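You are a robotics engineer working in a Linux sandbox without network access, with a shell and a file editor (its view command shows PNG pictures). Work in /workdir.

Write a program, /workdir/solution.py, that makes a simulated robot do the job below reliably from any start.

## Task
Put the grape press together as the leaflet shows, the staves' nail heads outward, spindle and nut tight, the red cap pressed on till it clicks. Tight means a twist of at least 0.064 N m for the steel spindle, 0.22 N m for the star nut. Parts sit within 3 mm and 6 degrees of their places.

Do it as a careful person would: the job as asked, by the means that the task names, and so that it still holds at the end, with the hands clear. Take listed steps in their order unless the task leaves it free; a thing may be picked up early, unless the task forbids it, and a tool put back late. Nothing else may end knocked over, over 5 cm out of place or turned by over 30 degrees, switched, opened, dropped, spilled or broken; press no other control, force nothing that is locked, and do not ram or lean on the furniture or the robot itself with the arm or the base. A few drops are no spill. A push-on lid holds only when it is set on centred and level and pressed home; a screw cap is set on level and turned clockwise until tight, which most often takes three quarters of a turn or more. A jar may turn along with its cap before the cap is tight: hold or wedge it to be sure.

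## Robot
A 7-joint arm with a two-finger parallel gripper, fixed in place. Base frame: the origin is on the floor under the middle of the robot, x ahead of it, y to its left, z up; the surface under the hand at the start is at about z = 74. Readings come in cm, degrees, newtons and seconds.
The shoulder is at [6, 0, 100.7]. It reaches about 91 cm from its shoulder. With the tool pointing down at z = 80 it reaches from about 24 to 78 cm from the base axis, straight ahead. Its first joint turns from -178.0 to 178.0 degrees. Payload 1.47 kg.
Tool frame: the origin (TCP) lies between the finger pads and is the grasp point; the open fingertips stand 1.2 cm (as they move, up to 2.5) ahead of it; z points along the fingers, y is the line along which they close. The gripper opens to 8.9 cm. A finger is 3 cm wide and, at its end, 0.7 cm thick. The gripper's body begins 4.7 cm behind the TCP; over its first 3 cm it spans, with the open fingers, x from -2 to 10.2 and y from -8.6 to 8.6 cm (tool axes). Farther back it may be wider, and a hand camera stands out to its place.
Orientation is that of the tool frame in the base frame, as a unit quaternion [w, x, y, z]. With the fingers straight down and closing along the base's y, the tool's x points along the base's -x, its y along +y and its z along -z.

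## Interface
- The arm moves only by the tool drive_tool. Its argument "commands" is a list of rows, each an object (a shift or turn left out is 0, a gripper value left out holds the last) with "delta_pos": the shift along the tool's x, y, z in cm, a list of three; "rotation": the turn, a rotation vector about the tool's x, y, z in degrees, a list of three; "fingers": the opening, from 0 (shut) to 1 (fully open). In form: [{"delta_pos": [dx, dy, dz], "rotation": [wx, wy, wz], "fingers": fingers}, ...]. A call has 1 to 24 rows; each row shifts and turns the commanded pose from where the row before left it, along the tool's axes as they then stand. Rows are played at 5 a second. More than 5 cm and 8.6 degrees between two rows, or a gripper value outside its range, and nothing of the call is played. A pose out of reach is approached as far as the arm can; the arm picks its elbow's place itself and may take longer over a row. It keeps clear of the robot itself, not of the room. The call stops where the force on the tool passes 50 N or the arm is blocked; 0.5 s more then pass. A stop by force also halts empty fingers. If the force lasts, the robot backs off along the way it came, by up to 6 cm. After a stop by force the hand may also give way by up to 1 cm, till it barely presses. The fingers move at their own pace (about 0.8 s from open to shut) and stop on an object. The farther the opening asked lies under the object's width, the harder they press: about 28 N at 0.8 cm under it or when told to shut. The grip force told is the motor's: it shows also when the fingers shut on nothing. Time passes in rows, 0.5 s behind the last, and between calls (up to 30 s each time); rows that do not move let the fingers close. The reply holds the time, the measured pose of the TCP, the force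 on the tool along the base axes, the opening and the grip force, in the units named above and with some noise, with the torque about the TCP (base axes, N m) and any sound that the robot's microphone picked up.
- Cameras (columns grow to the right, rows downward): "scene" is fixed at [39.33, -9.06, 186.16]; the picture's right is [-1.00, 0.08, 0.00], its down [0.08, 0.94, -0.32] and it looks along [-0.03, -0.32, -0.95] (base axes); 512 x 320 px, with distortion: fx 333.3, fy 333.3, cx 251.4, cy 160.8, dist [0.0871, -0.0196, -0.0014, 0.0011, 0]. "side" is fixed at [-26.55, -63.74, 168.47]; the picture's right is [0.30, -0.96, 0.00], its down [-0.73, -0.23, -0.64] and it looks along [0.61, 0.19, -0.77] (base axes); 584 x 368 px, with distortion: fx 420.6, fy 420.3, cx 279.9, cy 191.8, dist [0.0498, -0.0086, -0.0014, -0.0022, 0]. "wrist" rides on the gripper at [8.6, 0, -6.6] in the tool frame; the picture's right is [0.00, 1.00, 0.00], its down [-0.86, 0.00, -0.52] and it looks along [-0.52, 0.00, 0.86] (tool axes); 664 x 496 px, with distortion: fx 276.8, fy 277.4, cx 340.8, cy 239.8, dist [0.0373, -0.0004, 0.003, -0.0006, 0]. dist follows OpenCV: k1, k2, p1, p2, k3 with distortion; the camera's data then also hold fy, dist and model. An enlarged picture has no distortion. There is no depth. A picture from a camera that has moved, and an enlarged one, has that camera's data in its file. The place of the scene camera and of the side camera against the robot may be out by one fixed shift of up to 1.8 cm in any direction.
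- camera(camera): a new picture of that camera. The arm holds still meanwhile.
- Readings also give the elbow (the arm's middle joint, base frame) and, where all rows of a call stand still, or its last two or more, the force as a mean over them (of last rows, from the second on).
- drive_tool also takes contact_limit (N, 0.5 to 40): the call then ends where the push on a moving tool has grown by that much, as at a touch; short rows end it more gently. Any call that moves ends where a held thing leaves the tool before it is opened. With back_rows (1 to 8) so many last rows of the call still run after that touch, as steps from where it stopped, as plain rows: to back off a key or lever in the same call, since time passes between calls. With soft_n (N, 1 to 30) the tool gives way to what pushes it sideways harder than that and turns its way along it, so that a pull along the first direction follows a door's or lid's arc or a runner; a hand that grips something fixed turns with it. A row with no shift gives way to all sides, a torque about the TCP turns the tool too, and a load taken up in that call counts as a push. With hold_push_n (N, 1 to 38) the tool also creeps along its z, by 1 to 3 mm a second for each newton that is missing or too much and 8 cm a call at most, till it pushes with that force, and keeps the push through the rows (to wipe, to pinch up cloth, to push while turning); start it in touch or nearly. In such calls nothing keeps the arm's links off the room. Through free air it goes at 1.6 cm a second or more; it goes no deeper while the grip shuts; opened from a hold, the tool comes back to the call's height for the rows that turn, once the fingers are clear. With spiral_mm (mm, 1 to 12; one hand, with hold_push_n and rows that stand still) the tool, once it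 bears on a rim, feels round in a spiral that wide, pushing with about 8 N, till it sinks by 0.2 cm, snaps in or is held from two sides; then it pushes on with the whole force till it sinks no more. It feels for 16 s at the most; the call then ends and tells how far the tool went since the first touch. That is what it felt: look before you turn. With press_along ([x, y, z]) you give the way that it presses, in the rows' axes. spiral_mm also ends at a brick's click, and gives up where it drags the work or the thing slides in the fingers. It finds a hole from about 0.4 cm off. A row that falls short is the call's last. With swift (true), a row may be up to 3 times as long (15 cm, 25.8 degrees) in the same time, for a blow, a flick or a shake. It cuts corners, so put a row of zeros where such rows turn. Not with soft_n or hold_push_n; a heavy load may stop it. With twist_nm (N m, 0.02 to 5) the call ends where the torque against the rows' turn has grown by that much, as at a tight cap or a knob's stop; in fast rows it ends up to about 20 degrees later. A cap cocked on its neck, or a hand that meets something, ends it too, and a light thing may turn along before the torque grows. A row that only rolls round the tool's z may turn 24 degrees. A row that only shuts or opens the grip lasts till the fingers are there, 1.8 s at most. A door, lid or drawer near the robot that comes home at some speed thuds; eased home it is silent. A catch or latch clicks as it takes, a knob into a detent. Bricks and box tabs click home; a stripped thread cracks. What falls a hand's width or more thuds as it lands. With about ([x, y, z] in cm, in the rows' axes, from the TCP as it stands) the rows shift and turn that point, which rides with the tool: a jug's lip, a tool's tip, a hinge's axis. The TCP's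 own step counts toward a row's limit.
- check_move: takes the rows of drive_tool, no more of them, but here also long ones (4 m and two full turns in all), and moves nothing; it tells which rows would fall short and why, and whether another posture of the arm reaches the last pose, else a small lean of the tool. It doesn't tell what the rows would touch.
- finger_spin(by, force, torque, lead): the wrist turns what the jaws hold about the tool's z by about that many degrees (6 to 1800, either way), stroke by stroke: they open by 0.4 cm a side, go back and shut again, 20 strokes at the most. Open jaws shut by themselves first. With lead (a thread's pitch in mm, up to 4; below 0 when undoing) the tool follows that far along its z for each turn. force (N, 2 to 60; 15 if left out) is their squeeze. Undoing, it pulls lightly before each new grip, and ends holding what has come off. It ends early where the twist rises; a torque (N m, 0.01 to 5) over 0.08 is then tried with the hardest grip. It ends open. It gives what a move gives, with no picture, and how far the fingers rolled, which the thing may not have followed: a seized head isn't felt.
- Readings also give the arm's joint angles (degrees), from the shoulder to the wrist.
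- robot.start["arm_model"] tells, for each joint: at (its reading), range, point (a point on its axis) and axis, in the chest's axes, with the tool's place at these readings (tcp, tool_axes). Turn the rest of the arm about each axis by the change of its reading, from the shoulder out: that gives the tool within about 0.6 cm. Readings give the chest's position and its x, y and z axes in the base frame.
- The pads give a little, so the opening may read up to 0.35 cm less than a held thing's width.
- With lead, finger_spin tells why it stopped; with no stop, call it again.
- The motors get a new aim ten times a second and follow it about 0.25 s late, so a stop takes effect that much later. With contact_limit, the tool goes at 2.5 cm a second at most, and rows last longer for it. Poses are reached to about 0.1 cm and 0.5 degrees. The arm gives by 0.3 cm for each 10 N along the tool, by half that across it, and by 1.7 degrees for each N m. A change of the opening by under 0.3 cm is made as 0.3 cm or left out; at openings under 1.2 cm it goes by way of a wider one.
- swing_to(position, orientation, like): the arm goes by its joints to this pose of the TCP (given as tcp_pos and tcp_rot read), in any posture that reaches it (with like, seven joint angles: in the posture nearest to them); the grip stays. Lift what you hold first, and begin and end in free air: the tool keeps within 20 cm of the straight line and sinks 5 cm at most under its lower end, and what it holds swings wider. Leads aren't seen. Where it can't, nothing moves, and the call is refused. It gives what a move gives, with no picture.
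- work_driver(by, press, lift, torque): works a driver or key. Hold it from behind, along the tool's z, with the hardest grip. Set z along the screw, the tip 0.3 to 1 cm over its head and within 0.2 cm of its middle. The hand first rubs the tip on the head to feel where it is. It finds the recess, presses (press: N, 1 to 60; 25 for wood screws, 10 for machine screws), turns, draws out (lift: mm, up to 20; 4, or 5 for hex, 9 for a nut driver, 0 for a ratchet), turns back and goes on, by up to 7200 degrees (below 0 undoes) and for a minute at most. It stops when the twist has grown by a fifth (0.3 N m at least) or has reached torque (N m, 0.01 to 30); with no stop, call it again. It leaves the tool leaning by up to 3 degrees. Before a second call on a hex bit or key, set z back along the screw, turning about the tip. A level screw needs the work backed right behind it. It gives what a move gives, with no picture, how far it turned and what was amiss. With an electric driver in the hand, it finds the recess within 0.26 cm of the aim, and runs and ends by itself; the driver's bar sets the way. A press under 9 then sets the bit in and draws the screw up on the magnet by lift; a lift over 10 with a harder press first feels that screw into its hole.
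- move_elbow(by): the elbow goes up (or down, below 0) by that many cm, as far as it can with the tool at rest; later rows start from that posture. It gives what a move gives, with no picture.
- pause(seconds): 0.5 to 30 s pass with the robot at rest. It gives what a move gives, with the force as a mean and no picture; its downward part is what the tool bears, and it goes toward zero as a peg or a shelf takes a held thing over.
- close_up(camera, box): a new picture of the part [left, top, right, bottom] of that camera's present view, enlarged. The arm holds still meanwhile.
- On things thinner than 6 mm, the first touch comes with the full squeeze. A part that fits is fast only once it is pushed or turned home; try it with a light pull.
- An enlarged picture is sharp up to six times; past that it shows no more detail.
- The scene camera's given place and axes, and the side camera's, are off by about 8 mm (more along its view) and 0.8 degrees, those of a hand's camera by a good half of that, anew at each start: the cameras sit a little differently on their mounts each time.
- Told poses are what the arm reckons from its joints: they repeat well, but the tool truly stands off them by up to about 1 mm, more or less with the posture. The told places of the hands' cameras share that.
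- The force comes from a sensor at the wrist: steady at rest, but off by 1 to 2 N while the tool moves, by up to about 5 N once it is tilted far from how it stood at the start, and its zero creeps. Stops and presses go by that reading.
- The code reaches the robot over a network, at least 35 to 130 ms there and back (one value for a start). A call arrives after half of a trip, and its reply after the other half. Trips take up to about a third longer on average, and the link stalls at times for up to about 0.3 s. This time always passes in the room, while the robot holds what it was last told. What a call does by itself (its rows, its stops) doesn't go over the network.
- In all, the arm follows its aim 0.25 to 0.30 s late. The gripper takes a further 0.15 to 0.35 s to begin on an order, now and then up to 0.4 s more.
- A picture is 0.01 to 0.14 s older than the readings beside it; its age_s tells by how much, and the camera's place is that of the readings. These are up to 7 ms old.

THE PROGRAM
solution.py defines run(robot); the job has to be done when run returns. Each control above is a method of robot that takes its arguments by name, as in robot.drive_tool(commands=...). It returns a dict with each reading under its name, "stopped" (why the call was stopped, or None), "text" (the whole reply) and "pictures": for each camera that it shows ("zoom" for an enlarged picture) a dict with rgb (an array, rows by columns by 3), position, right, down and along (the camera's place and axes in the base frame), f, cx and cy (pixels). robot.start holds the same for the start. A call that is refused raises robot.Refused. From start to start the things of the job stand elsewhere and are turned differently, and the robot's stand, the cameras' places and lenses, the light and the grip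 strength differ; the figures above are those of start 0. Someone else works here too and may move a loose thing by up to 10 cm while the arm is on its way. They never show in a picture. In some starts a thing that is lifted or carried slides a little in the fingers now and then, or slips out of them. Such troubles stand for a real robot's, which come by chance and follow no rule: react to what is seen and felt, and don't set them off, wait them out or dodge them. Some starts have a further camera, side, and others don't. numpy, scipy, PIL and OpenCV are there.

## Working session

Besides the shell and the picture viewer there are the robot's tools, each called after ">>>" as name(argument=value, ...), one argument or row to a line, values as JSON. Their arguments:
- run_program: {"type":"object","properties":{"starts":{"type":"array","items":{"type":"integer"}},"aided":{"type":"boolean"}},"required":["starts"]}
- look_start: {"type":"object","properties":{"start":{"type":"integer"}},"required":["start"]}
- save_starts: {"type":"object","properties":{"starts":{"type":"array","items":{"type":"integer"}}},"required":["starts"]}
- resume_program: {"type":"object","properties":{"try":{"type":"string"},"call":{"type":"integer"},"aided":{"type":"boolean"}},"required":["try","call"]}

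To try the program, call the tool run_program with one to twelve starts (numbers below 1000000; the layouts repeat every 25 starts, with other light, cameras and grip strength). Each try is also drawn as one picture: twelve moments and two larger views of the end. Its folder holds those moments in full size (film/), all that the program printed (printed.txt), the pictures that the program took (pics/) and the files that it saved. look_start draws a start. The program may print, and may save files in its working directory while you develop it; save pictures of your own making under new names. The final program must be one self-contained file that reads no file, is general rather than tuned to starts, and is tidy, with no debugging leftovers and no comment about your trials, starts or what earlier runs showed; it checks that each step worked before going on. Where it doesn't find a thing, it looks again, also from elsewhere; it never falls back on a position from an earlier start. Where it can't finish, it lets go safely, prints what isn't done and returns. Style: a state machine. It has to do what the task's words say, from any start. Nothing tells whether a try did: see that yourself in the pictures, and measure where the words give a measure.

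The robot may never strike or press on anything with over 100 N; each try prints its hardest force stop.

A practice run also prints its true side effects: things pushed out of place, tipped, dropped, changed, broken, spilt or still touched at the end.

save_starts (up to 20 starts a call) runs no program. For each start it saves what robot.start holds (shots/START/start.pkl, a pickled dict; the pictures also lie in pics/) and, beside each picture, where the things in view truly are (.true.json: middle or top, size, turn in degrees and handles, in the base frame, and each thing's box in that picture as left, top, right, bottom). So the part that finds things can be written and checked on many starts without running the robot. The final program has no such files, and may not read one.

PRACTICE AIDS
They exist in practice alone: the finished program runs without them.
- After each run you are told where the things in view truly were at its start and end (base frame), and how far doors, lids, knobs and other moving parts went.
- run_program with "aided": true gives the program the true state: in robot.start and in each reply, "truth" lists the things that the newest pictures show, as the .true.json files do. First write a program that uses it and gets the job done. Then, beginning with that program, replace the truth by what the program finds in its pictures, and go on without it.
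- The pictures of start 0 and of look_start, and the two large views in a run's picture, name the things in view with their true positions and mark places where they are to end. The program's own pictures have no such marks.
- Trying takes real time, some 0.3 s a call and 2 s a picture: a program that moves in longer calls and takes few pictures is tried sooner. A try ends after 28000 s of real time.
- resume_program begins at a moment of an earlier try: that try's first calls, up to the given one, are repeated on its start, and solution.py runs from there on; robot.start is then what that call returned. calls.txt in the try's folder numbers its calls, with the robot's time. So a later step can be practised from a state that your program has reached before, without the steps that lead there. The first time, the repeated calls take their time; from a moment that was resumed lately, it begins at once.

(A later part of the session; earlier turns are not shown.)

```bash
cd /workdir/dev && cat p5_arm.py p6_world.py
```

```text
# ---------------------------------------------------------------- the arm

FULL_OPENING = 8.9


class Trouble(Exception):
    """A step did not go as planned."""


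class Dropped(Trouble):
    """The thing in the hand has left it."""


class Chain:
    """The arm's joints: where they put the tool, and which angles reach a pose."""

    def __init__(self, start):
        model = start["arm_model"]
        chest = pose(start["chest position"], np.array(start["chest axes"]).T)
        self.zero, self.range = np.array(model["at"]), np.array(model["range"])
        self.points = apply(chest, model["point"])
        self.axes = unit(np.array(model["axis"]) @ chest[:3, :3].T)
        self.tool = chest @ pose(model["tcp"], Rotation.from_matrix(np.array(model["tool_axes"]).T).as_matrix())
        self.shoulder = self.points[0]

    def forward(self, Q):
        """Tool poses, joint places and joint axes for rows of joint angles."""
        T, step = np.tile(np.eye(4), (2, len(Q), 1, 1))
        places, axes = [], []
        for point, axis, angle in zip(self.points, self.axes, np.radians(Q - self.zero).T):
            places.append(T[:, :3, :3] @ point + T[:, :3, 3])
            axes.append(T[:, :3, :3] @ axis)
            step[:, :3, :3] = Rotation.from_rotvec(angle[:, None] * axis).as_matrix()
            step[:, :3, 3] = point - step[:, :3, :3] @ point
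            T = T @ step
        return T @ self.tool, np.stack(places, 1), np.stack(axes, 1)

    def polar(self, T):
        """Bearing, distance, height, outward lean, sideways lean and roll of tool poses."""
        d = T[..., :2, 3] - self.shoulder[:2]
        c, s = np.moveaxis(unit(d), -1, 0)[..., None]
        out, side, up = c * T[..., 0, :3] + s * T[..., 1, :3], c * T[..., 1, :3] - s * T[..., 0, :3], T[..., 2, :3]
        lean = unit(np.stack([out[..., 2], side[..., 2]], -1)) * np.degrees(np.arccos(np.clip(-up[..., 2:], -1, 1)))
        roll = np.degrees(np.arctan2(side[..., 0] + out[..., 1], side[..., 1] - out[..., 0]))
        return np.stack([np.degrees(np.arctan2(d[..., 1], d[..., 0])), np.linalg.norm(d, axis=-1), T[..., 2, 3],
                         lean[..., 0], lean[..., 1], wrap(roll + 180)], -1)

    def from_polar(self, bearing, distance, height, outward=0.0, sideways=0.0, roll=0.0):
        return (flat(*self.shoulder[:2], height, bearing) @ shift(distance)
                @ turn(sideways, -outward) @ DOWN @ turn(z=roll - 180))

    def distance(self, T):
        return np.linalg.norm(T[..., :2, 3] - self.shoulder[:2], axis=-1)

    def wrist(self, T):
        """Where the forearm ends, from the shoulder, when the arm stretches least."""
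        z = T[..., :3, 2]
        W = T[..., :3, 3] - 24.67 * z - self.shoulder
        return W - 7.6 * unit(W - (W * z).sum(-1, keepdims=True) * z)

    def spare(self, T):
        """How much reach is left at tool poses."""
        span = np.linalg.norm(self.wrist(T), axis=-1)
        return np.minimum(64.5 - span, span - 20)

    def forearm(self, T):
        """A frame at the forearm's end, its z towards the raised elbow, and the forearm's box in it."""
        W = self.wrist(T)
        span = np.linalg.norm(W)
        side = unit(np.cross((0, 0, 1), W))
        angle = np.arccos(np.clip((span ** 2 + 35.1 ** 2 - 29.8 ** 2) / (2 * span * 35.1), -1, 1))
        z = Rotation.from_rotvec(side * angle).apply(-W / span)
        return pose(W + self.shoulder, np.c_[np.cross(side, z), side, z]), np.array([(-6, 6, -7, 7, -5, 30)])

    def solve(self, goals):
        """Joint angles for tool poses, elbow up, and whether each is reached with room to spare."""
        goals = np.array(goals)
        Q = np.array([(p[0], p[1] - 40, 0, 200 - 1.8 * p[1], 0, 60 - p[3], p[5]) for p in map(self.polar, goals)])
        Q[:, 3] = np.maximum(Q[:, 3], 65)
        for _ in range(40):
            T, places, axes = self.forward(Q)
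            turned = Rotation.from_matrix(goals[:, :3, :3] @ T[:, :3, :3].transpose(0, 2, 1)).as_rotvec()
            error = np.c_[(goals[:, :3, 3] - T[:, :3, 3]) / 30, turned][..., None]
            Jt = np.concatenate([np.cross(axes, T[:, None, :3, 3] - places) / 30, axes], 2)
            J = Jt.transpose(0, 2, 1)
            Ji = Jt @ np.linalg.inv(J @ Jt + 2e-4 * np.eye(6))
            ease = -np.radians(Q * (0, 0, 0.3, 0, 0.1, 0, 0))[..., None]
            step = (Ji @ (error - J @ ease) + ease)[..., 0]
            Q += np.degrees(step) * np.minimum(1, 0.35 / np.maximum(np.abs(step).max(1, keepdims=True), 1e-9))
            Q[:, 3] = np.maximum(Q[:, 3], 27)
        within = ((Q > self.range[:, 0] + 8) & (Q < self.range[:, 1] - 8)).all(1)
        return Q, within & (np.linalg.norm(error[..., 0], axis=1) < 0.004)


class Arm:
    """The robot's controls, with the commanded pose (aim), the last readings and the load, as (kind, pose in the hand)."""

    def __init__(self, robot):
        self.robot, self.chain, self.mount = robot, Chain(robot.start), MOUNT
        self.heard, self.load = [], None
        self.read(robot.start)
        self.aim = self.tool

    def read(self, reply):
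        self.reply = reply
        self.tool = pose(reply["tcp_pos"], Rotation.from_quat(np.roll(reply["tcp_rot"], -1)).as_matrix())
        self.force = np.array(reply.get("mean force", reply["ft_force"]), float)
        self.width, self.joints = reply["gripper_width"], np.array(reply["joint angles"])
        if reply.get("heard"):
            self.heard.append(str(reply["heard"]))
        stopped = reply.get("stopped")
        if self.load and stopped and "left the tool" in stopped:
            self.load, self.aim = None, self.tool
            raise Dropped("it slipped out of the fingers")
        return stopped

    def follow(self, poses, **options):
        """Plays one row for each pose. Returns why the robot stopped early, or None."""
        for first in range(0, len(poses), 24):
            part = [self.aim] + list(poses[first:first + 24])
            steps = [inv(a) @ b for a, b in zip(part, part[1:])]
            rows = [{"delta_pos": s[:3, 3].tolist(), "rotation": rotvec(s).tolist()} for s in steps]
            stopped = self.read(self.robot.drive_tool(commands=rows, **options))
            self.aim = self.tool if stopped or "hold_push_n" in options else part[-1]
            if stopped:
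                return stopped
        return None

    def line(self, *goals, step=4.5, angle=8.0, **options):
        """Straight moves through the goals, in rows of at most `step` cm and `angle` degrees."""
        poses = [self.aim]
        for goal in goals:
            start = poses[-1]
            way, spin = goal[:3, 3] - start[:3, 3], rotvec(inv(start) @ goal)
            n = int(np.ceil(max(np.linalg.norm(way) / step, np.linalg.norm(spin) / angle, 1e-6)))
            poses += [shift(*(way * k / n)) @ start @ turn(*(spin * k / n)) for k in range(1, n + 1)]
        return self.follow(poses[1:], **options)

    def roll(self, by, angle=22.5, sink=0.0, **options):
        n = int(np.ceil(abs(by) / angle))
        return self.follow([self.aim @ flat(0, 0, sink * k / n, by * k / n) for k in range(1, n + 1)], **options)

    def rest(self, rows=2, **options):
        return self.follow([self.aim] * rows, **options)

    def fingers(self, width):
        self.read(self.robot.drive_tool(commands=[{"fingers": float(np.clip(width / FULL_OPENING, 0, 1))}]))

    def raise_elbow(self):
        if abs(self.joints[2]) > 25:
            self.read(self.robot.move_elbow(by=20))

    def settle(self):
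        """Lets the arm come to rest in free air, and counts further moves from where it really is."""
        self.rest(1)
        self.aim = self.tool

    def picture(self):
        self.settle()
        return View(self.robot.camera(camera="wrist")["pictures"]["wrist"], self.tool[:3, 3], self.mount, self.width)


# ---------------------------------------------------------------- what stands where, and room to move

class Thing:
    """One thing on the table. Its pose is None while it is unknown or in the hand, and doubtful if it may lie otherwise."""

    def __init__(self, kind):
        self.kind, self.base, self.local, self.doubtful = kind, None, None, kind is SPOUT

    @property
    def pose(self):
        return self.local if self.base is None else self.base.pose @ self.local

    @property
    def middle(self):
        return apply(self.pose, self.kind.centre)

    def put(self, T, base=None):
        """Sets the pose. With a base, the thing follows when that is found elsewhere."""
        self.base, self.local = base, T if base is None else inv(base.pose) @ T


def summits(P, cell=0.3):
    """The highest of the points over each cell of the table."""
    P = P[np.argsort(-P[:, 2])]
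    return P[np.unique(np.round(P[:, :2] / cell) @ (10000, 1), return_index=True)[1]]


def corners(boxes):
    B = boxes.reshape(-1, 3, 2)
    return np.concatenate([B[:, (0, 1, 2), (i, j, k)] for i in (0, 1) for j in (0, 1) for k in (0, 1)])


def rise(T, boxes, P, margin):
    """How far boxes in the frame T must go straight up to stand a margin clear above the points."""
    C = apply(T, corners(boxes))
    low, high = C.min(0) - 1.8 * margin, C.max(0) + 1.8 * margin
    P = P[(P > low).all(1) & (P[:, :2] < high[:2]).all(1)]
    Q, down = apply(inv(T), P), np.where(np.abs(T[2, :3]) < 1e-6, 1e-6, -T[2, :3])
    ends = np.sort((boxes.reshape(-1, 3, 2) + (-margin, margin)) / down[:, None], 2)
    Q = (Q / down).astype(np.float32)
    most = 0.0
    for enter, leave in ends.transpose(0, 2, 1):
        last = (leave - Q).min(1)
        most = last[last > (enter - Q).max(1)].max(initial=most)
    return float(most)


def arch(z):
    """The lowest concave curve over the values."""
    z, i = np.array(z, float), 0
    while i < len(z) - 1:
        j = i + 1 + int(((z[i + 1:] - z[i]) / np.arange(1, len(z) - i)).argmax())
        z[i:j + 1], i = np.linspace(z[i], z[j], j - i + 1), j
    return z


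class World:
    """The things as last seen, and the free room between them."""

    def __init__(self, chain):
        self.chain, self.outline = chain, None
        self.pan, self.leaflet, self.rack, self.stand = Thing(PAN), Thing(LEAFLET), Thing(RACK), Thing(STAND)
        self.parts = [Thing(kind) for kind in (SPINDLE, GRID, BOARD, BOARD, HOOP, CUP, PLATE, NUT, CAP, SPOUT, *[STAVE] * 10)]

    def known(self, *skip):
        return [thing for thing in (self.pan, self.leaflet, self.rack, self.stand, *self.parts)
                if thing.local is not None and thing not in skip]

    def riders(self, base):
        return [thing for thing in self.parts if thing.base is base]

    def points(self, *skip):
        return summits(np.vstack([np.zeros((1, 3))] + [apply(t.pose, t.kind.dots) for t in self.known(*skip)]))

    def covers(self, kind, T, *skip):
        """The meshes, with their poses, that may hide some of a thing at a pose."""
        return [(other.kind.mesh, other.pose) for other in self.known(self.leaflet, *skip)
                if np.linalg.norm(other.middle - apply(T, kind.centre)) < other.kind.radius + kind.radius + 8]

    def on_table(self, p):
        """How far inside the table's edge a place is."""
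        return cv2.pointPolygonTest(self.outline, (float(p[0]), float(p[1])), True)

    def level(self, p):
        """The height of the flat surface at a place."""
        if self.rack.local is not None:
            x, y, _ = apply(inv(self.rack.pose), p)
            if abs(x) < 5.5 and -17 < y < 12:
                return TABLE + 2.05
        if self.pan.local is not None:
            x, y, _ = apply(inv(self.pan.pose), p)
            if -9.9 < x < 19.7 and abs(y) < 9.8:
                return TABLE + (8.6 if np.hypot(x, y) < 9 else 1.0)
        return TABLE

    def lift(self, T, width, P, load=None, floor=TABLE, margin=1.2):
        """How far the tool must go up for the arm and its load to be well clear of the points and the floor."""
        frames = [(T, hand_boxes(width)), self.chain.forearm(T)] + ([(T @ load[1], load[0].bounds)] if load else [])
        return max(max(rise(F, boxes, P, margin), floor + margin - apply(F, corners(boxes))[:, 2].min())
                   for F, boxes in frames)

    def route(self, start, goal, width, load=None):
        """Tool poses up from the start, round the shoulder over everything and down to the goal."""
        chain, P = self.chain, self.points()
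        a, b = chain.polar(start), chain.polar(goal)
        b[0] = a[0] + wrap(b[0] - a[0])
        pace = np.array([1 / 4.2 * np.radians(max(a[1], b[1])), 1 / 4.2, 1 / 4.2, 1 / 7.8, 1 / 7.8, 1 / 7.8])
        floor = TABLE + (8.5 if np.linalg.norm(start[:2, 3] - goal[:2, 3]) > 12 else 0)
        for pull, lean in ((0, 0), (4, 0), (0, 15), (8, 0), (4, 15), (0, 30), (14, 0), (10, 20), (20, 10)):
            t = np.linspace(0, 1, int(2.5 * np.linalg.norm((b - a) * pace) + pull + lean / 2) + 2)[:, None]
            Q = a + t * (b - a) + np.minimum(1, 4 * np.minimum(t, 1 - t)) * (0, -pull, 0, lean, 0, 0)
            Q[:, 2] += [self.lift(chain.from_polar(*q), width, P, load, floor if 0.2 < u < 0.8 else TABLE)
                        for q, u in zip(Q, t[:, 0])]
            Q[1:-1, 2] = ndimage.maximum_filter1d(Q[:, 2], 3)[1:-1]
            Q[:, 2] = arch(Q[:, 2])
            steps = np.diff(Q, axis=0) * pace
            way = np.r_[0, np.cumsum(np.maximum(np.linalg.norm(steps[:, :3], axis=1), np.linalg.norm(steps[:, [0, 3, 4, 5]], axis=1)))]
            marks = np.linspace(0, way[-1], int(way[-1]) + 2)
            poses = [chain.from_polar(*q) for q in np.stack([np.interp(marks, way, column) for column in Q.T], 1)]
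            if chain.spare(np.array(poses[1:-1] + [goal])).min() > -0.1:
                up, down = poses[0][2, 3] - start[2, 3] > 0.2, poses[-1][2, 3] - goal[2, 3] > 0.2
                return poses[:1] * 2 * int(up) + poses[1:] + [poses[-1], goal] * int(down)
        raise Trouble("there is no free way for the arm")

    def vantage(self, point, roll, width, away=11.0):
        """A tool pose with about this roll from which the camera sees a point from near by."""
        P, bearing = self.points(), self.chain.polar(shift(*point) @ DOWN)[0]
        for lean in range(0, 61, 10):
            T = self.chain.from_polar(bearing, 50, 0, lean, 0, roll * (1 - lean / 80))
            T = shift(*(point - apply(T, (1.5, 0, away)))) @ T
            T = shift(z=self.lift(T, width, P)) @ T
            if self.chain.spare(T) > 1.5:
                return T
        raise Trouble("a place is out of the camera's reach")

    def hover(self, T, width):
        """A tool pose a little back from a grip, leaning outward if need be, from which the camera sees the thing."""
        P, pivot = self.points(), flat(*T[:3, 3], self.chain.polar(T)[0])
        for lean in range(0, 41, 8):
            H = shift(z=1.5) @ pivot @ turn(y=-lean) @ inv(pivot) @ T @ shift(z=-5)
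            H = shift(z=self.lift(H, width, P)) @ H
            if self.chain.spare(H) > 0.5:
                return H
        raise Trouble("a place is out of the camera's reach")

    def free_spots(self, thing, rest, near, avoid=()):
        """Poses on the bare table, in easy reach, where a thing could be set down in a resting pose."""
        grid = plane_grid(self.chain.shoulder, 160, 2.0, TABLE)
        taken = np.ones(grid.shape[:2], np.uint8)
        cv2.fillConvexPoly(taken, np.int32((self.outline[:, 0] - grid[0, 0, :2]) * 2), 0)
        cells = np.int32(np.round((np.vstack([self.points(thing), *avoid]) - grid[0, 0])[:, :2] * 2).clip(0, 320))
        taken[cells[:, 1], cells[:, 0]] = 1
        room = ndimage.distance_transform_edt(1 - taken) / 2
        places = grid[::4, ::4].reshape(-1, 3)
        distance = np.linalg.norm(places[:, :2] - self.chain.shoulder[:2], axis=1)
        places = places[(distance > 36) & (distance < 65) & (room[::4, ::4].ravel() > 1)]
        spins = [turn(z=a) @ rest for a in range(0, 360, 30)]
        feet = np.array([apply(S, summits(thing.kind.dots, 1.0))[:, :2] for S in spins])
        cells = np.int32(np.round((places[:, None, None, :2] + feet - grid[0, 0, :2]) * 2).clip(0, 320))
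        gap = room[cells[..., 1], cells[..., 0]].min(2)
        cost = np.linalg.norm(places - near, axis=1) / 8 - np.minimum(gap.mean(1), 6) + 99 * (gap.max(1) < 1.5)
        chosen = []
        for k in np.argsort(cost)[:np.count_nonzero(cost < 50)]:
            if len(chosen) < 3 and all(np.linalg.norm(places[k] - places[j]) > 7 for j in chosen):
                chosen.append(k)
        return [[shift(*places[k]) @ S for S, g in zip(spins, gap[k]) if g >= 1.5] for k in chosen]


# ---------------------------------------------------------------- choosing a grip

class Station:
    """Equally good poses of a thing at which the hand is to take it or let it go.

    The hand may let go up to `drop` above them. Lifted says whether the thing is carried from or to there.
    """

    def __init__(self, world, thing, poses, drop=0.0, roll=0.0, lifted=True):
        self.world, self.kind, self.poses, self.drop, self.lifted = world, thing.kind, poses, drop, lifted
        self.points, self.ways = world.points(thing), {}
        grips = self.kind.grips
        self.tools = np.array(poses)[None] @ np.array([G for G, _, _ in grips])[:, None]
        _, _, _, outward, sideways, rolls = np.moveaxis(world.chain.polar(self.tools), -1, 0)
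        self.bounds = np.abs(rolls - roll) / 250 + np.maximum(np.abs(rolls) - 145, 0) / 20 + np.abs(sideways) / 50 + np.maximum(-outward / 30, outward / 150)
        hands = {width: corners(hand_boxes(width)) for width in {width for _, width, _ in grips}}
        lowest = np.array([(T[:, 2, :3] @ hands[width].T).min(1) + T[:, 2, 3] for T, (_, width, _) in zip(self.tools, grips)])
        self.bounds[(lowest < TABLE + 0.1) | (np.abs(rolls) > 165) | (np.abs(sideways) > 55) | (outward < -50)
                    | (self.tools[..., 2, 2] > -0.34) | (np.abs(self.tools[..., 2, 1]) > 0.45)
                    | (world.chain.spare(self.tools) < 0.3)] = np.inf

    def best(self, g):
        """The best way to use grip g here, as (cost, tool pose, the thing's pose, opening), or None."""
        if g not in self.ways:
            self.ways[g] = self.try_grip(g)
        return self.ways[g]

    def try_grip(self, g):
        G, width, _ = self.kind.grips[g]
        best, own = None, None
        for k in np.argsort(self.bounds[g]):
            cost, T = self.bounds[g, k], self.tools[g, k]
            if cost == np.inf or best and cost > best[0] - 0.15:
                break
            if own is None or not np.allclose(own[0], T[2, :3], atol=0.02):
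                hands = np.vstack([hand_boxes(width + 0.25), hand_boxes(width + 1.2)])
                own = T[2, :3], rise(T, hands, apply(self.poses[k], self.kind.dots), 0.0)
            if own[1] > 0 or rise(*self.world.chain.forearm(T), self.points, 0.5) > 0:
                continue
            for opening, extra in ((min(width + 1.6, 8.8), 0.0), (width + 0.8, 0.2)):
                boxes = np.vstack([hand_boxes(opening), hand_boxes(width)[:4]])
                above = rise(T, boxes, self.points, 0.25)
                if above > self.drop + 0.01:
                    continue
                lift = self.world.lift(T, opening, self.points, (self.kind, inv(G)) if self.lifted else None)
                spare = self.world.chain.spare(shift(z=lift) @ T)
                tight = rise(T, boxes, self.points, 0.8) > above + 0.7
                total = cost + extra + 0.5 * above + 0.6 * tight + 0.25 * max(2.5 - spare, 0)
                if spare > 0.1 and (best is None or total < best[0]):
                    best = total, T, self.poses[k], opening
        return best


class Plan:
    """A grip with the tool's poses and openings for taking a thing and for letting it go."""

    def __init__(self, grip, take, leave):
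        self.grip, self.width, _ = grip
        _, self.take, self.source, self.opening = take
        _, self.leave, self.target, self.release = leave


def choose_grip(source, target):
    """The easiest grip that works at both stations, or None."""
    grips = source.kind.grips
    own = np.array([cost for _, _, cost in grips])
    bounds = own + source.bounds.min(1) + target.bounds.min(1)
    found = []
    for g in np.argsort(bounds):
        if bounds[g] == np.inf or len(found) >= 12 or found and bounds[g] > min(f[0] for f in found) - 0.2:
            break
        leave = target.best(g)
        take = leave and source.best(g)
        if take:
            found.append((own[g] + take[0] + leave[0], Plan(grips[g], take, leave)))
    for _, plan in sorted(found, key=lambda f: f[0]):
        if source.world.chain.solve([plan.take, plan.leave])[1].all():
            return plan
    return None
```

```bash
cd /workdir/dev && cat p7_eyes.py z_dev.py dv.py ed.py lg.py
```

```text
# ---------------------------------------------------------------- keeping the world in step with the pictures

ROUND_FAR = ((0, 55), (-28, 55), (28, 55))
ROUND_NEAR = ((22, 40), (-22, 40))
ROUND_WIDE = ((-55, 50), (55, 50))


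class Eyes:
    """Moves the wrist camera about, and finds and follows things in its pictures."""

    def __init__(self, arm, world):
        self.arm, self.world, self.tone = arm, world, None

    def travel(self, goal):
        """Goes to a tool pose over everything that is in the way."""
        arm = self.arm
        stopped = arm.line(*self.world.route(arm.aim, goal, arm.width, arm.load))
        if stopped:
            raise Trouble(f"the arm did not get through ({stopped})")
        arm.raise_elbow()

    def look(self):
        return classify(self.arm.picture(), self.tone)

    def overview(self, bearing, stops):
        """Pictures of the table from high up, at bearings and distances round the shoulder."""
        views = []
        for aside, distance in stops:
            self.travel(self.arm.chain.from_polar(bearing + aside, distance, TABLE + 38, 31))
            views.append(self.arm.picture())
        if self.tone is None:
            self.tone = table_tone(views)
        return [classify(view, self.tone) for view in views]

    def inspect(self, point, rolls=(-75, 75), away=13.0):
        """Pictures of a place from several sides."""
        views = []
        for roll in sorted(rolls, key=lambda r: abs(r - self.arm.joints[6])):
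            self.travel(self.world.vantage(point, roll, self.arm.width, away))
            views.append(self.look())
        return views

    def covers(self, kind, T, *skip):
        load = self.arm.load
        return self.world.covers(kind, T, *skip) + ([(load[0].mesh, self.arm.tool @ load[1])] if load else [])

    def shape(self, thing):
        """The kind to search for: the rack is known by the staves that stand in it."""
        if thing is self.world.rack:
            return rack_kind(SLOTS if thing.local is None else [stave.local for stave in self.world.riders(thing)])
        return thing.kind

    def search(self, thing, views, ways=1, near=None):
        """The pose that the pictures bear out best, among the first ways in which the thing can lie, or None."""
        world, kind = self.world, self.shape(thing)
        others = world.known(thing, *world.riders(thing))
        search = Search(kind, views, [(other.kind, other.pose) for other in others])
        seeds = [p for p in search.seeds(TABLE + min(apply(kind.rests[0], kind.centre)[2], 4))
                 if world.on_table(p) > 0.5 and (near is None or np.linalg.norm((p - near)[:2]) < 14)][:6]
        found = [f for p in seeds for f in search.around(
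            (p[0], p[1], world.level(p) if thing in world.parts else TABLE), kind.rests[:ways], 0.7 * kind.radius + 1)]
        best = 0.75, None
        for score, T in sorted(found, key=lambda f: -f[0])[:2 + len(kind.rests[:ways])]:
            shown = [view for view, _ in search.best_views(apply(T, kind.centre))]
            covers = self.covers(kind, T, thing, *world.riders(thing))
            T, share = fit_pose(kind.mesh, T, shown, (1, 1, 0.05, 0.1, 0.1, 5), WIDE, covers)
            if score > 0.2 and score + share > best[0]:
                best = score + share, T
        return best[1]

    def examine(self, thing):
        """Looks closely at a thing that may lie any way up, or lean on another. Returns its pose, or None."""
        kind, world, (x, y, _) = thing.kind, self.world, thing.middle
        views = self.inspect(thing.middle, (-80, 0, 80), 10)
        return self.settle(thing, views, (x, y, world.level((x, y, TABLE))))

    def settle(self, thing, views, place):
        kind, best = thing.kind, (0.8, None)
        search = Search(kind, views, [(other.kind, other.pose) for other in self.world.known(thing, thing.base)])
        for score, T in search.around(place, kind.rests, 2.0)[:6]:
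            covers = self.covers(kind, T, thing)
            T, share = fit_pose(kind.mesh, T, views, (0.6, 0.6, 0.4, 8, 8, 8), (0.9, 0.7) + WIDE + FINE[-1:], covers)
            merit = share + 0.6 * search.match([T], 0)[0][0]
            if merit > best[0]:
                best = merit, T
        return best[1]

    def refit(self, thing, views, sigma, reaches, T=None, frame=None):
        """A thing's pose after fitting it to the pictures, and whether they really show it there."""
        T, kind = thing.pose if T is None else T, thing.kind
        covers = self.covers(kind, T, thing)
        T, share = fit_pose(kind.mesh, T, views, sigma, reaches, covers, frame)
        colour = max(colour_share(kind, T, view, covers) for view in views)
        return T, share if colour > 0.25 or share > 0.7 else 0.0

    def follow(self, base, views, sigma=(0.5, 0.5, 0.03, 0.05, 0.05, 2)):
        """Refits the pan, the rack or the stand with what stands firmly in it. False if it is not there."""
        riders = [thing for thing in self.world.riders(base) if base is not self.world.pan or thing.kind is SPINDLE]
        mesh = base.kind.mesh.joined([(thing.kind.mesh, thing.local) for thing in riders])
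        covers = self.covers(base.kind, base.pose, base, *riders)
        for reaches in (FINE, WIDE + FINE[-1:]):
            T, share = fit_pose(mesh, base.pose, views, sigma, reaches, covers, base.pose)
            if share > (0.62 if reaches is FINE else 0.45):
                base.put(flat(*T[:2, 3], TABLE, yaw_of(T)))
                return True
        return False

    def held(self, view):
        """Where the load is in the hand, allowing for a slide or a swing between the pads; None if it is not seen."""
        kind, local = self.arm.load
        pads = view.tool @ shift(z=tip(self.arm.width) - 0.6)
        sigma = (0.25, 0.03, 0.1, 0.7, 3, 0.7)
        T, share = fit_pose(kind.mesh, view.tool @ local, [view], sigma, FINE, frame=pads)
        if share < 0.55:
            down, best = -pads[2, :3], share
            for slide, swing in ((0, 0), (0.4, 0), (0.8, 0), (0, 10), (0, -10), (0, 22), (0, -22)):
                frame = pads @ shift(*slide * down * (1, 0, 1)) @ turn(y=swing)
                U, other = fit_pose(kind.mesh, frame @ inv(pads) @ view.tool @ local, [view],
                                    (0.4, 0.03, 0.3, 1, 6, 1), WIDE + FINE[-1:], frame=frame)
                merit = other - 0.12 - 0.05 * slide - 0.002 * abs(swing)
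                if merit > best:
                    T, share, best = U, other, merit
        return inv(view.tool) @ T if share > 0.25 else None


# ================================================================ development wrapper
import pickle as _pk, time as _tm, traceback as _tb
np.set_printoptions(precision=2, suppress=True, linewidth=220)
STOP_AT = __STOP__
_LOG = []
def _log(*a):
    with open("log.txt", "a") as f: print(*a, file=f)
def _snap(job):
    w = job.world; names = {id(w.pan): 0, id(w.rack): 2, id(w.stand): 3}
    return dict(things=[(t.local, None if t.base is None else names[id(t.base)]) for t in (w.pan, w.leaflet, w.rack, w.stand, *w.parts)],
                outline=w.outline, mount=job.arm.mount, tone=job.eyes.tone, load=job.arm.load and (job.arm.load[0].name, job.arm.load[1]),
                thing=None if job.thing is None else ([w.pan, w.leaflet, w.rack, w.stand, *w.parts].index(job.thing)), done=[w.parts.index(t) for t in job.done])
def _mesh_name(m):
    for k in (PAN, RACK, STAND, SPINDLE, GRID, STAVE, HOOP, BOARD, PLATE, NUT, CAP, CUP, SPOUT):
        if m is k.mesh: return k.name
        if m.solids[0] is k.mesh.solids[0]: return k.name + "+"
    return "rack*"
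def run(robot):
    global fit_pose, colour_share
    t0 = _tm.time(); job = Job(robot); arm = job.arm; cur = ["", 0]
    fit0, col0 = fit_pose, colour_share
    def fit(mesh, T, views, sigma, reaches, covers=(), frame=None):
        U, s = fit0(mesh, T, views, sigma, reaches, covers, frame)
        if cur[0] not in ("survey", "calibrate", "identify"):
            c = mesh.centre(); F = pose(R=frame[:3, :3]) if frame is not None else np.eye(4)
            _log("      fit", _mesh_name(mesh), "r%.2f" % reaches[0], "s%.2f" % s, (apply(U, c) - apply(T, c)) @ F[:3, :3], rotvec(inv(F) @ U @ inv(T) @ F).round(1))
        return U, s
    def col(*a):
        s = col0(*a)
        if s < 0.6: _log("      colour %.2f" % s)
        return s
    fit_pose, colour_share = fit, col
    read0, pic0 = arm.read, arm.picture
    def read(reply):
        if reply.get("stopped") or reply.get("heard"):
            _log("      stop", str(reply.get("stopped"))[:110], reply.get("heard", ""), np.array(reply["tcp_pos"]), "F", reply["ft_force"], "M", reply["moment"], "w", reply["gripper_width"])
        return read0(reply)
    def picture():
        v = pic0(); cur[1] += 1
        _log("      pic", cur[1], "err", (arm.tool - arm.aim)[:3, 3], "q", arm.joints.round().astype(int))
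        with open("meta.pkl", "ab") as f:
            _pk.dump(dict(_snap(job), n=cur[1], state=cur[0], tool=v.tool, width=arm.width, lens=(v.f, v.c, v.dist), png=cv2.imencode(".png", v.rgb)[1]), f)
        return v
    arm.read, arm.picture = read, picture
    _pk.dump({k: v for k, v in robot.start.items() if k != "pictures"} | {"pictures": {"scene": {k: v for k, v in robot.start["pictures"]["scene"].items() if k != "rgb"}}}, open("start.pkl", "wb"))
    state = job.survey
    while state:
        cur[0] = state.__name__
        extra = ""
        if cur[0] == "approach":
            extra = f"{job.thing.kind.name} w{job.plan.width} o{job.plan.opening:.1f} take {arm.chain.polar(job.plan.take).round()} leave {arm.chain.polar(job.plan.leave).round()} -> {job.seat.base.kind.name if job.seat.base else 'table'}"
        if cur[0] in ("release", "feel", "start_thread") and arm.load:
            extra = f"{(arm.tool - job.seated_tool())[:3, 3]} F {arm.force}"
        if cur[0] == "lower": extra = f"{job.aside}" if job.aside.any() else ""
        if cur[0] == "carry": extra = f"w {arm.width} F {arm.force}"
        _log(f"{arm.reply['t']:.0f}/{_tm.time() - t0:.0f} [{len(job.done)}] {cur[0]}", extra)
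        if cur[0] == STOP_AT or STOP_AT == len(job.done): break
        try:
            state = state()
        except (Trouble, robot.Refused) as trouble:
            _log("   TROUBLE", trouble); state = job.troubled(state, trouble)
        except Exception:
            _log(_tb.format_exc()); print(_tb.format_exc()[-600:]); break
    _pk.dump(_snap(job), open("end.pkl", "wb"))
    print("done", len(job.done), "t", arm.reply["t"], "real", round(_tm.time() - t0))
import sys,pickle,os
D='/workdir/dev/'
for _f in sorted(os.listdir(D)):
    if _f[0]=='p' and _f[1].isdigit() and _f.endswith('.py'): exec(compile(open(D+_f).read(),D+_f,'exec'))
from mont import mont
np.set_printoptions(precision=3,suppress=True,linewidth=200)
def load(run,mount=MOUNT):
    S=pickle.load(open(f'/workdir/runs/{run}/shots.pkl','rb'))
    V=[View(s[1],s[2],mount) for s in S]
    if run.startswith('020'):
        st=pickle.load(open(f'/workdir/shots/{run[9:]}/start.pkl','rb')); off=Rotation.from_quat(np.roll(st['tcp_rot'],-1)).as_matrix().T@(np.array(st['pictures']['wrist']['position'])-st['tcp_pos'])
        V=[View(s[1],np.array(s[1]['position'])-v.tool[:3,:3]@off,mount) for s,v in zip(S,V)]
    for v,s in zip(V,S): v.name=s[0]
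    return V
def overlay(v,items,k=1,crop=None,covers=()):
    im=cv2.resize(v.rgb,None,fx=k,fy=k,interpolation=cv2.INTER_CUBIC)
    for mesh,T in items:
        t=Trace(v,mesh,inv(v.cam)@T,covers,most=1500)
        for u,a in zip(t.uv,t.along):
            p=(u+0.5)*k-0.5
            cv2.line(im,tuple(np.int32((p-a*k*0.7)*16)),tuple(np.int32((p+a*k*0.7)*16)),(0,255,255),1,cv2.LINE_AA,4)
    return im
def fit_shape(build,par,free,groups,mount_sigma=0,reaches=(.4,.3,.2,.12,.08,.05,.04,.04),verbose=True,psig=(1,1,0,0,0,5)):
    """groups: list of dict(views, T, name); build(name,par)->Mesh"""
    from scipy.optimize import least_squares
    ng=len(groups); x=np.zeros(len(free)+6*ng+6)
    sig=np.r_[[0.3]*len(free),np.concatenate([g.get('sig',psig) for g in groups]),np.ones(6)*mount_sigma]
    fr=np.nonzero(sig)[0]
    def state(x):
        p=dict(par); p.update({k:par[k]+x[i] for i,k in enumerate(free)})
        out=[];cache={}
        for gi,g in enumerate(groups):
            if g['name'] not in cache: cache[g['name']]=build(g['name'],p)
            m=cache[g['name']]; T=g['T']@nudge(x[len(free)+6*gi:])
            for v in g['views']: out.append((v,m,inv(v.cam@nudge(x[-6:]))@T))
        return p,out
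    for reach in reaches:
        tr=[Trace(*e,most=800).search(reach) for e in state(x)[1]]
        def err(x):
            o=[]
            for t,(v,m,T) in zip(tr,state(x)[1]):
                t.P=m.V[t.E[:,0]]*(1-t.t)+m.V[t.E[:,1]]*t.t; o.append(t.errors(T))
            return np.concatenate(o)
        e=err(x); J=np.stack([(err(x+1e-3*(np.arange(len(x))==i))-e)/1e-3 for i in fr],1)
        wt=np.concatenate([t.weight for t in tr]); wd=np.concatenate([np.full(len(t.weight),max(.8,t.reach/3)) for t in tr]); st=np.zeros(len(fr))
        for _ in range(6):
            w=.15*wt/(1+((e+J@st)/wd)**2)**2/wd**2
            H=J.T@(J*w[:,None])+np.diag(sig[fr]**-2.); st=-np.linalg.solve(H,J.T@(w*e)+x[fr]/sig[fr]**2)
        x[fr]+=st
    sp=np.zeros(len(x)); sp[fr]=np.sqrt(np.diag(np.linalg.inv(H)))
    e=err(x); p=state(x)[0]
    if verbose:
        print('inl',np.mean((abs(e)<1.2)&(wt>0)),'med',np.median(abs(e[wt>0])))
        print({k:(round(float(p[k]),3),round(float(sp[i]),3)) for i,k in enumerate(free)})
    Ts=[g['T']@nudge(x[len(free)+6*gi:]) for gi,g in enumerate(groups)]
    if verbose:
        for T in Ts: print(T[:3,3],round(yaw_of(T),2),round(tilt_of(T),2))
        if mount_sigma: print('mount',x[-6:],sp[-6:])
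    return p,Ts,x[-6:]
def ortho(v,T,x0,x1,y0,y1,res=40,grid=1):
    xs=np.arange(x0,x1,1/res); ys=np.arange(y1,y0,-1/res)
    P=np.dstack([*np.meshgrid(xs,ys),np.zeros((len(ys),len(xs)))])
    im=v.sample(v.rgb,v.project(apply(T,P))).copy()
    if grid:
        for x in np.arange(np.ceil(x0),x1,grid):
            for y in np.arange(np.ceil(y0),y1,grid):
                cv2.circle(im,(int((x-x0)*res),int((y1-y)*res)),2 if (x==0 or y==0) else 1,(0,255,255) if x%5 or y%5 else (255,255,0),-1)
    return im
def tri(obs):
    A=np.zeros((3,3));b=np.zeros(3)
    for v,uv in obs:
        d=unit(v.on_level([uv],0)[0]-v.cam[:3,3]); Pm=np.eye(3)-np.outer(d,d); A+=Pm;b+=Pm@v.cam[:3,3]
    p=np.linalg.solve(A,b); return p,[np.round(v.project(p)-uv,1) for v,uv in obs]
import json
def truth(s):
    th=json.load(open(f'/workdir/shots/{s}/pics/000_scene.true.json'))['things']; o={}
    for t in th: o.setdefault(t['name'],[]).append(flat(*t['centre'][:2],74,t['yaw']))
    return o
import glob
KINDS={k.name:k for k in (PAN,RACK,STAND,SPINDLE,GRID,STAVE,HOOP,BOARD,PLATE,NUT,CAP,CUP,SPOUT)}
def rundir(s,k=-1):
    return '/workdir/runs/'+s if isinstance(s,str) else sorted(glob.glob(f'/workdir/runs/*_start{s}'))[k]
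def metas(s,k=-1):
    out={}
    with open(rundir(s,k)+'/meta.pkl','rb') as f:
        while True:
            try: m=pickle.load(f); out[m['n']]=m
            except EOFError: return out
def view_of(m,mount=None,tone=None):
    R=m['tool'][:3,:3]@MOUNT[:3,:3]; f,c,d=m['lens']
    v=View(dict(rgb=cv2.imdecode(m['png'],1),f=f[0],fy=f[1],cx=c[0],cy=c[1],dist=d,right=R[:,0],down=R[:,1],along=R[:,2]),m['tool'][:3,3],m['mount'] if mount is None else mount,m['width'])
    tone=m['tone'] if tone is None else tone
    return classify(v,tone) if tone is not None else v
class FakeBot:
    Refused=ValueError
    def __init__(s,d): s.start=pickle.load(open(d+'/start.pkl','rb'))
def job_of(s,m=None,k=-1):
    d=rundir(s,k); job=Job(FakeBot(d)); m=m or pickle.load(open(d+'/end.pkl','rb')); w=job.world; ths=[w.pan,w.leaflet,w.rack,w.stand,*w.parts]
    for t,(l,b) in zip(ths,m['things']): t.local,t.base=l,None if b is None else ths[b]
    w.outline=m['outline']; job.arm.mount=m['mount']; job.eyes.tone=m['tone']; job.arm.load=m['load'] and (KINDS[m['load'][0]],m['load'][1])
    job.thing=None if m['thing'] is None else ths[m['thing']]; job.done=[w.parts[i] for i in m['done']]
    if 'tool' in m: job.arm.tool=job.arm.aim=m['tool']; job.arm.width=m['width']
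    if w.pan.local is not None: job.steps=leaflet_steps(w)
    return job
def crop(v,items,p,size=240,k=4):
    return cv2.getRectSubPix(overlay(v,items,k),(size,size),tuple(map(float,v.project(p)*k)))
def sub(f,a,b,n=1):
    f='/workdir/dev/'+f
    s=open(f).read(); assert a in s,(f,a); open(f,'w').write(s.replace(a,b) if n==0 else s.replace(a,b,n))
import sys,re,glob
s=sys.argv[1]; d='/workdir/runs/'+s if '_' in s else sorted(glob.glob(f'/workdir/runs/*_start{s}'))[-1]
a,b=(float(x) for x in sys.argv[2].split('-')) if len(sys.argv)>2 else (0,1e9)
out=[];t=0
for l in open(d+'/log.txt'):
    l=re.sub(r'\s+',' ',l.strip()).replace('[ ','[').replace(' ]',']').replace('-0. ','0 ').replace('0. ','0 ').replace('-0.]','0]').replace('0.]','0]').replace('0.','.').replace(', ',' ')
    l=re.sub(r'stopped in row \d+: ','',l); l=re.sub(r'the force on the tool changed.*?\[','TOUCH [',l); l=re.sub(r'the torque grew.*?\[','TWIST [',l); l=re.sub(r'(\d)\. ',r'\1 ',l)
    m=re.match(r'(\d+)/\d+ \[(\d+)\] (\w+)(.*)',l)
    if m:
        t=int(m[1])
        if a<=t<=b and m[3] not in('choose','prepare'): out.append(('\n%d[%s] '%(t,m[2]) if m[3] in('approach','find','examine','recover','carry','check','feel') else ' | ')+m[3].upper()+m[4])
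    elif a<=t<=b:
        if l.startswith('pic') and '-v' not in sys.argv: l='#'+l.split()[1]
        out.append('; '+l.replace('fit ',''))
print(''.join(out))
```

```bash
cd /workdir/dev && sed -n 1,330p p8_job.py
```

```text
# ---------------------------------------------------------------- the job

TOUCH = 4.0
GIVE = 0.015
EASY_REACH = 61.0
PATIENCE = 5
PROBES = np.array([(0, 0), (0, 0), (0.14, 0), (-0.14, 0), (0, 0.14), (0, -0.14), (0.25, 0.1), (-0.25, 0.1)])
STUBBY = (GRID, PLATE, NUT, CAP, SPOUT)


def likes(kind, T):
    return [T @ S for S in kind.same]


class Seat:
    """Where a kind of thing can go: poses in the frame of a base, or on the table.

    Lowered there, the thing can first touch `mouth` above, and is in once it is less than `play` above.
    The hand may let go up to `drop` above. A fastened thing ends `travel` lower. `swerve` is how far
    the thing keeps along its own y, low down and high up, to pass what is in its way.
    """

    def __init__(self, kind, base, places, mouth, play=0.3, drop=0.0, travel=0.0, swerve=(0, 0), roll=0.0):
        self.kind, self.base, self.places, self.mouth, self.play = kind, base, places, mouth, play
        self.drop, self.travel, self.swerve, self.roll = drop, travel, swerve, roll

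    @property
    def frame(self):
        return np.eye(4) if self.base is None else self.base.pose

    def station(self, world, thing):
        poses = [T for place in self.places for T in likes(self.kind, self.frame @ place)]
        return Station(world, thing, poses, self.drop, self.roll)


def leaflet_steps(world):
    """The seats on the press in the leaflet's order; of the staves and the boards, the farther ones first."""
    pan = world.pan

    def far_first(places):
        return sorted(places, key=lambda T: -world.chain.distance(pan.pose @ T @ shift(y=2)))

    return [Seat(SPINDLE, pan, [shift(z=6.95)], 0.1, travel=0.9, roll=-90),
            Seat(GRID, pan, [shift(z=7.0)], 14.25, drop=3.0),
            *(Seat(STAVE, pan, [T], 1.6, drop=1.15)
              for T in far_first([turn(z=18 + 36 * k) @ flat(5.78, 0, 7.0, 90) for k in range(10)])),
            Seat(HOOP, pan, [shift(z=14.2)], 1.6),
            *(Seat(BOARD, pan, [T], 7.2, swerve=(0.12, -0.3)) for T in far_first([flat(0, 0, 8.6, 0), flat(0, 0, 8.6, 180)])),
            Seat(PLATE, pan, [shift(z=16.6)], 4.65),
            Seat(NUT, pan, [shift(z=18.63)], 2.62, travel=1.03, roll=-90),
            Seat(CAP, pan, [shift(z=20.37)], 0.88, travel=0.12),
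            Seat(CUP, pan, [shift(15.97, 0, 1.08)], 0.6),
            Seat(SPOUT, pan, [shift(10.5, 0, 6.15)], 1.65)]


class Job:
    """The state machine. Each state is a method that returns the next state, or None at the end."""

    def __init__(self, robot):
        self.arm = Arm(robot)
        self.world = World(self.arm.chain)
        self.eyes = Eyes(self.arm, self.world)
        scene = robot.start["pictures"]["scene"]
        eye, along = np.array(scene["position"]), np.array(scene["along"])
        self.bearing = self.arm.chain.polar(shift(*eye + along * (TABLE - eye[2]) / along[2]) @ DOWN)[0]
        self.views, self.steps, self.done, self.amiss, self.restart = [], None, [], [], self.survey
        self.thing = self.seat = self.origin = self.plan = self.place = self.hint = self.lost = None
        self.aside, self.free_force = np.zeros(2), np.zeros(3)
        self.setbacks = self.tries = self.moves = 0

    def run(self):
        state = self.survey
        while state:
            try:
                state = state()
            except (Trouble, self.arm.robot.Refused) as trouble:
                state = self.troubled(state, trouble)

    # ---- getting to know the table

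    def survey(self):
        """Finds the press and the leaflet."""
        arm, world = self.arm, self.world
        arm.line(shift(z=max(TABLE + 38 - arm.aim[2, 3], 0)) @ arm.aim)
        self.views = self.eyes.overview(self.bearing, ROUND_FAR + (ROUND_WIDE if self.setbacks else ()))
        world.outline = table_outline(self.views)
        pan = None if world.outline is None else self.eyes.search(world.pan, self.views)
        if pan is None:
            raise Trouble("the press is not to be seen")
        world.pan.put(flat(*pan[:2, 3], TABLE, yaw_of(pan)))
        world.leaflet.put(find_leaflet(self.views, world.pan.pose))
        return self.calibrate

    def calibrate(self):
        """Measures how the camera sits on the hand, by looking at the pan from all sides."""
        arm, world = self.arm, self.world
        bearing, distance = arm.chain.polar(world.pan.pose @ DOWN)[:2]
        for back, height, lean, roll in ((3, 26.5, 0, 100), (5, 20, 12, 0), (3, 26.5, 0, -100)):
            self.eyes.travel(arm.chain.from_polar(bearing, min(distance, 60) - back, TABLE + height, lean, 0, roll))
            self.views.append(self.eyes.look())
        measured = calibrate(self.views, world.pan.pose)
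        if measured is None:
            raise Trouble("the pictures of the pan do not agree")
        arm.mount = measured[0]
        world.pan.put(measured[1])
        for view in self.views:
            view.cam = view.tool @ arm.mount
            classify(view, self.eyes.tone)
        return self.identify

    def identify(self):
        """Finds the rack, the stand and the loose parts, the large ones first."""
        world, eyes = self.world, self.eyes
        self.views = self.views[:-3] + eyes.overview(self.bearing, ROUND_NEAR)
        world.outline = table_outline(self.views)
        world.leaflet.put(find_leaflet(self.views, world.pan.pose))
        for thing in [world.rack, *world.parts[1:4], world.stand, *world.parts[4:10]]:
            thing.put(eyes.search(thing, self.views, None if thing.kind is SPOUT else 1))
            if thing is world.rack and thing.local is not None:
                for stave, slot in zip(world.parts[10:], SLOTS):
                    stave.put(thing.pose @ slot, thing)
            if thing is world.stand and thing.local is not None:
                world.parts[0].put(thing.pose @ shift(z=0.8), thing)
        if world.rack.local is None or world.stand.local is None:
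            raise Trouble("the rack or the spindle's stand is not to be seen")
        self.steps, self.restart, self.setbacks = leaflet_steps(world), self.choose, 0
        return self.choose

    # ---- what to do next

    def choose(self):
        """Picks the next thing to move and its seat."""
        world = self.world
        if len(self.done) == len(self.steps):
            return self.review
        self.moves += 1
        if self.moves > 4 * PATIENCE or self.setbacks > PATIENCE:
            return self.let_go
        if self.lost:
            self.thing, self.hint = self.lost, self.lost.middle
            return self.find
        if world.chain.distance(world.pan.pose) > EASY_REACH + 2.5 and not self.done:
            return self.make_room
        self.seat = self.steps[len(self.done)]
        spare = [thing for thing in world.parts if thing.kind is self.seat.kind and thing not in self.done]
        astray = [thing for thing in spare if thing.local is None or thing.base is world.pan]
        self.thing = astray[0] if astray else min(spare, key=lambda thing: world.chain.distance(thing.pose))
        return self.find if self.thing.local is None else self.examine if self.thing.doubtful else self.prepare

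    def make_room(self):
        """The press stands too far off: plans to slide it nearer, and first puts aside what is in its way."""
        world, pan = self.world, self.world.pan.pose
        toward = flat(0, 0, 0, yaw_of(inv(pan)) + world.chain.polar(pan @ DOWN)[0] + 180)
        board, options = rect(-9.93, 19.74, -9.76, 9.76), []
        for aside in range(-40, 41, 10):
            ends = [shift(*apply(toward @ turn(z=aside), (length, 0, 0))) for length in np.arange(1, 16, 0.25)]
            end = next((T for T in ends if world.chain.distance(pan @ T) < EASY_REACH), ends[-1])
            hulls = [cv2.convexHull(np.float32(np.vstack([board, board + T[:2, 3]]))) for T in (np.eye(4), end)]

            def blocks(thing):
                P = apply(inv(pan) @ thing.pose, summits(thing.kind.dots, 0.8))[:, :2]
                now, then = (np.array([-cv2.pointPolygonTest(hull, p, True) for p in P.tolist()]) for hull in hulls)
                return (then < np.minimum(now - 0.1, 0.6 if thing is world.rack else 1.5)).any()

            blocking = [thing for thing in world.known(world.pan) if thing.base is None and blocks(thing)]
            if all(thing in world.parts for thing in blocking):
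                options.append((4 * len(blocking) + np.linalg.norm(end[:2, 3]) + 50 * (end is ends[-1]), end, blocking))
        if not options:
            raise Trouble("the press is out of reach and hemmed in")
        _, end, blocking = min(options, key=lambda option: option[0])
        if not blocking:
            self.thing, self.seat = world.pan, Seat(PAN, None, [pan @ end], 0)
            return self.prepare
        self.thing = blocking[0]
        if self.thing.doubtful:
            return self.examine
        swept = [apply(pan @ shift(*end[:3, 3] * u), PAN.dots) for u in (0.5, 1.0, 1.3)]
        spots = world.free_spots(self.thing, self.thing.kind.rests[0], self.thing.middle, swept)
        self.seat = Seat(self.thing.kind, None, [T for spot in spots for T in spot], 0.2)
        return self.prepare

    def find(self):
        """Looks for a thing that is not where it was: near that place first, then over the whole table."""
        world, eyes, thing = self.world, self.eyes, self.thing
        self.arm.fingers(FULL_OPENING)
        for near, stops in ((self.hint, None), (None, ROUND_FAR + ROUND_NEAR), (None, ROUND_WIDE)):
            if stops or near is not None:
                views = eyes.overview(self.bearing, stops) if stops else eyes.inspect(near, away=22)
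                T = eyes.search(thing, views, None if thing in world.parts else 1, near)
                if T is not None:
                    thing.put(T)
                    thing.doubtful, self.hint, self.lost = thing in world.parts, None, None
                    return self.choose
        raise Trouble(f"the {thing.kind.name} is not to be seen")

    def examine(self):
        """Makes out from near by how a thing lies."""
        thing = self.thing
        self.arm.fingers(FULL_OPENING)
        self.hint = thing.middle
        thing.put(self.eyes.examine(thing))
        thing.doubtful = False
        return self.find if thing.local is None else self.choose

    def prepare(self):
        """Chooses a grip; if none works both at the thing and at its seat, a place to set it down between."""
        world, thing, seat = self.world, self.thing, self.seat
        if not seat.places:
            raise Trouble("there is no free place on the table")
        if thing is world.pan:
            self.plan = choose_grip(*(Station(world, thing, [T], lifted=False) for T in (thing.pose, seat.places[0])))
        else:
            source = Station(world, thing, likes(thing.kind, thing.pose))
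            self.plan = choose_grip(source, seat.station(world, thing)) or self.detour(source)
        if self.plan is None:
            raise Trouble(f"there is no way to grip the {thing.kind.name}")
        self.place, self.tries = inv(self.seat.frame) @ self.plan.target, 0
        self.arm.heard.clear()
        return self.approach

    def detour(self, source):
        """A plan that brings the thing to a slot of the rack or a place on the table where it is better to take."""
        world, thing, kind = self.world, self.thing, self.thing.kind
        stops = []
        if kind is STAVE:
            taken = [stave.local[:3, 3] for stave in world.riders(world.rack)]
            free = [S for S in SLOTS if all(np.linalg.norm(S[:3, 3] - p) > 2 for p in taken)]
            stops += [Seat(kind, world.rack, [S], 1.25)
                      for S in sorted(free, key=lambda S: world.chain.distance(world.rack.pose @ S))[:3]]
        if kind is SPINDLE:
            stops.append(Seat(kind, world.stand, [shift(z=0.8)], 3.75))
        for rest in kind.rests[kind in (STAVE, SPINDLE):]:
            stops += [Seat(kind, None, spot, 0.2) for spot in world.free_spots(thing, rest, thing.middle)[:2]]
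        final, halfway = self.seat.station(world, thing), None
        for stop in stops:
            plan = choose_grip(source, stop.station(world, thing))
            if not plan:
                continue
            if not halfway and tilt_of(plan.target) < tilt_of(thing.pose) - 30:
                halfway = stop, plan
            onward = [T for T in stop.places if choose_grip(Station(world, thing, likes(kind, stop.frame @ T)), final)]
            stop = Seat(kind, stop.base, onward, stop.mouth)
            plan = onward and choose_grip(source, stop.station(world, thing))
            if plan:
                self.seat = stop
                return plan
        if halfway:
            self.seat, plan = halfway
            return plan
        return None

    # ---- taking a thing

    def approach(self):
        """Hovers over the thing and makes sure of its pose."""
        arm, world, eyes, thing, plan = self.arm, self.world, self.eyes, self.thing, self.plan
        arm.fingers(plan.opening)
        eyes.travel(world.hover(plan.take, plan.opening))
        views, before = [eyes.look()], thing.pose
        base = thing if thing is world.pan else thing.base
        if base and not eyes.follow(base, views):
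            self.lost = base
            return self.choose
        if thing is not world.pan:
            sigma = (0.15, 0.15, 0.03, 1.5, 1.5, 1.5) if base else (0.5, 0.5, 0.03, 0.2, 0.2, 4)
            T, share = eyes.refit(thing, views, sigma, FINE if base else WIDE + FINE[-1:])
            if share < 0.35:
                self.hint = thing.middle
                thing.put(None)
                return self.find
            thing.put(T, base)
        gap, angle, _ = thing.kind.offset(thing.pose, before)
        if gap > 0.6 or angle > 8:
            return self.choose
        plan.source = thing.kind.offset(plan.source, thing.pose)[2]
        plan.take = plan.source @ plan.grip
        return self.grasp

    def grasp(self):
        """Goes down gently, shuts the fingers and checks that they hold the right width."""
        arm, world, thing, plan = self.arm, self.world, self.thing, self.plan
        self.eyes.travel(shift(z=max(world.lift(plan.take, plan.opening, world.points()), 2.0)) @ plan.take)
        stopped = arm.line(plan.take, step=0.6, contact_limit=TOUCH)
        if stopped and arm.tool[2, 3] > plan.take[2, 3] + 0.25:
            raise Trouble(f"the fingers met something on their way to the {thing.kind.name}")
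        arm.fingers(plan.width - (0.35 if thing.kind is CUP else 1.0))
        if abs(arm.width + 0.1 - plan.width) > 0.45:
            arm.fingers(plan.opening)
            raise Trouble(f"the fingers missed the {thing.kind.name}")
        if thing is world.pan:
            return self.slide
        slip = (inv(arm.tool) @ plan.take)[:3, 3] * (1, 0, 1)
        arm.load = thing.kind, shift(*slip) @ inv(plan.grip)
        self.origin = Seat(thing.kind, thing.base, [inv(thing.base.pose) @ plan.source if thing.base else plan.source], 1.25)
        thing.put(None)
        if arm.line(shift(z=2) @ arm.aim, step=0.7, contact_limit=15):
            raise Trouble(f"the {thing.kind.name} is caught")
        return self.carry

    def slide(self):
        """Draws the press nearer by its rim."""
        arm, pan, plan = self.arm, self.world.pan, self.plan
        start = arm.tool
        arm.line(shift(*plan.leave[:2, 3] - plan.take[:2, 3]) @ arm.aim, step=0.5, contact_limit=38)
        arm.line(arm.tool)
        arm.fingers(plan.release)
        pan.put(shift(*arm.tool[:2, 3] - start[:2, 3]) @ pan.pose)
        arm.line(shift(z=4) @ arm.aim)
        arm.fingers(FULL_OPENING)
        if not self.eyes.follow(pan, self.eyes.inspect(pan.middle, (0,), 20), (1, 1, 0.03, 0.05, 0.05, 5)):
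            self.lost = pan
        self.moves = 0
        return self.choose

    # ---- putting it in its seat

    def seated_tool(self):
        """The tool's pose when the load is in its seat."""
        return self.seat.frame @ self.place @ inv(self.arm.load[1])

    def carry(self):
        """Brings the load over its seat, and measures both it and the seat in one picture."""
        arm, world, eyes, seat = self.arm, self.world, self.eyes, self.seat
        leave = self.seated_tool()
        eyes.travel(shift(z=max(world.lift(leave, arm.width, world.points(), arm.load), seat.mouth + 2)) @ leave)
        view = eyes.look()
        if arm.width < self.plan.width - 0.6:
            arm.load = None
```

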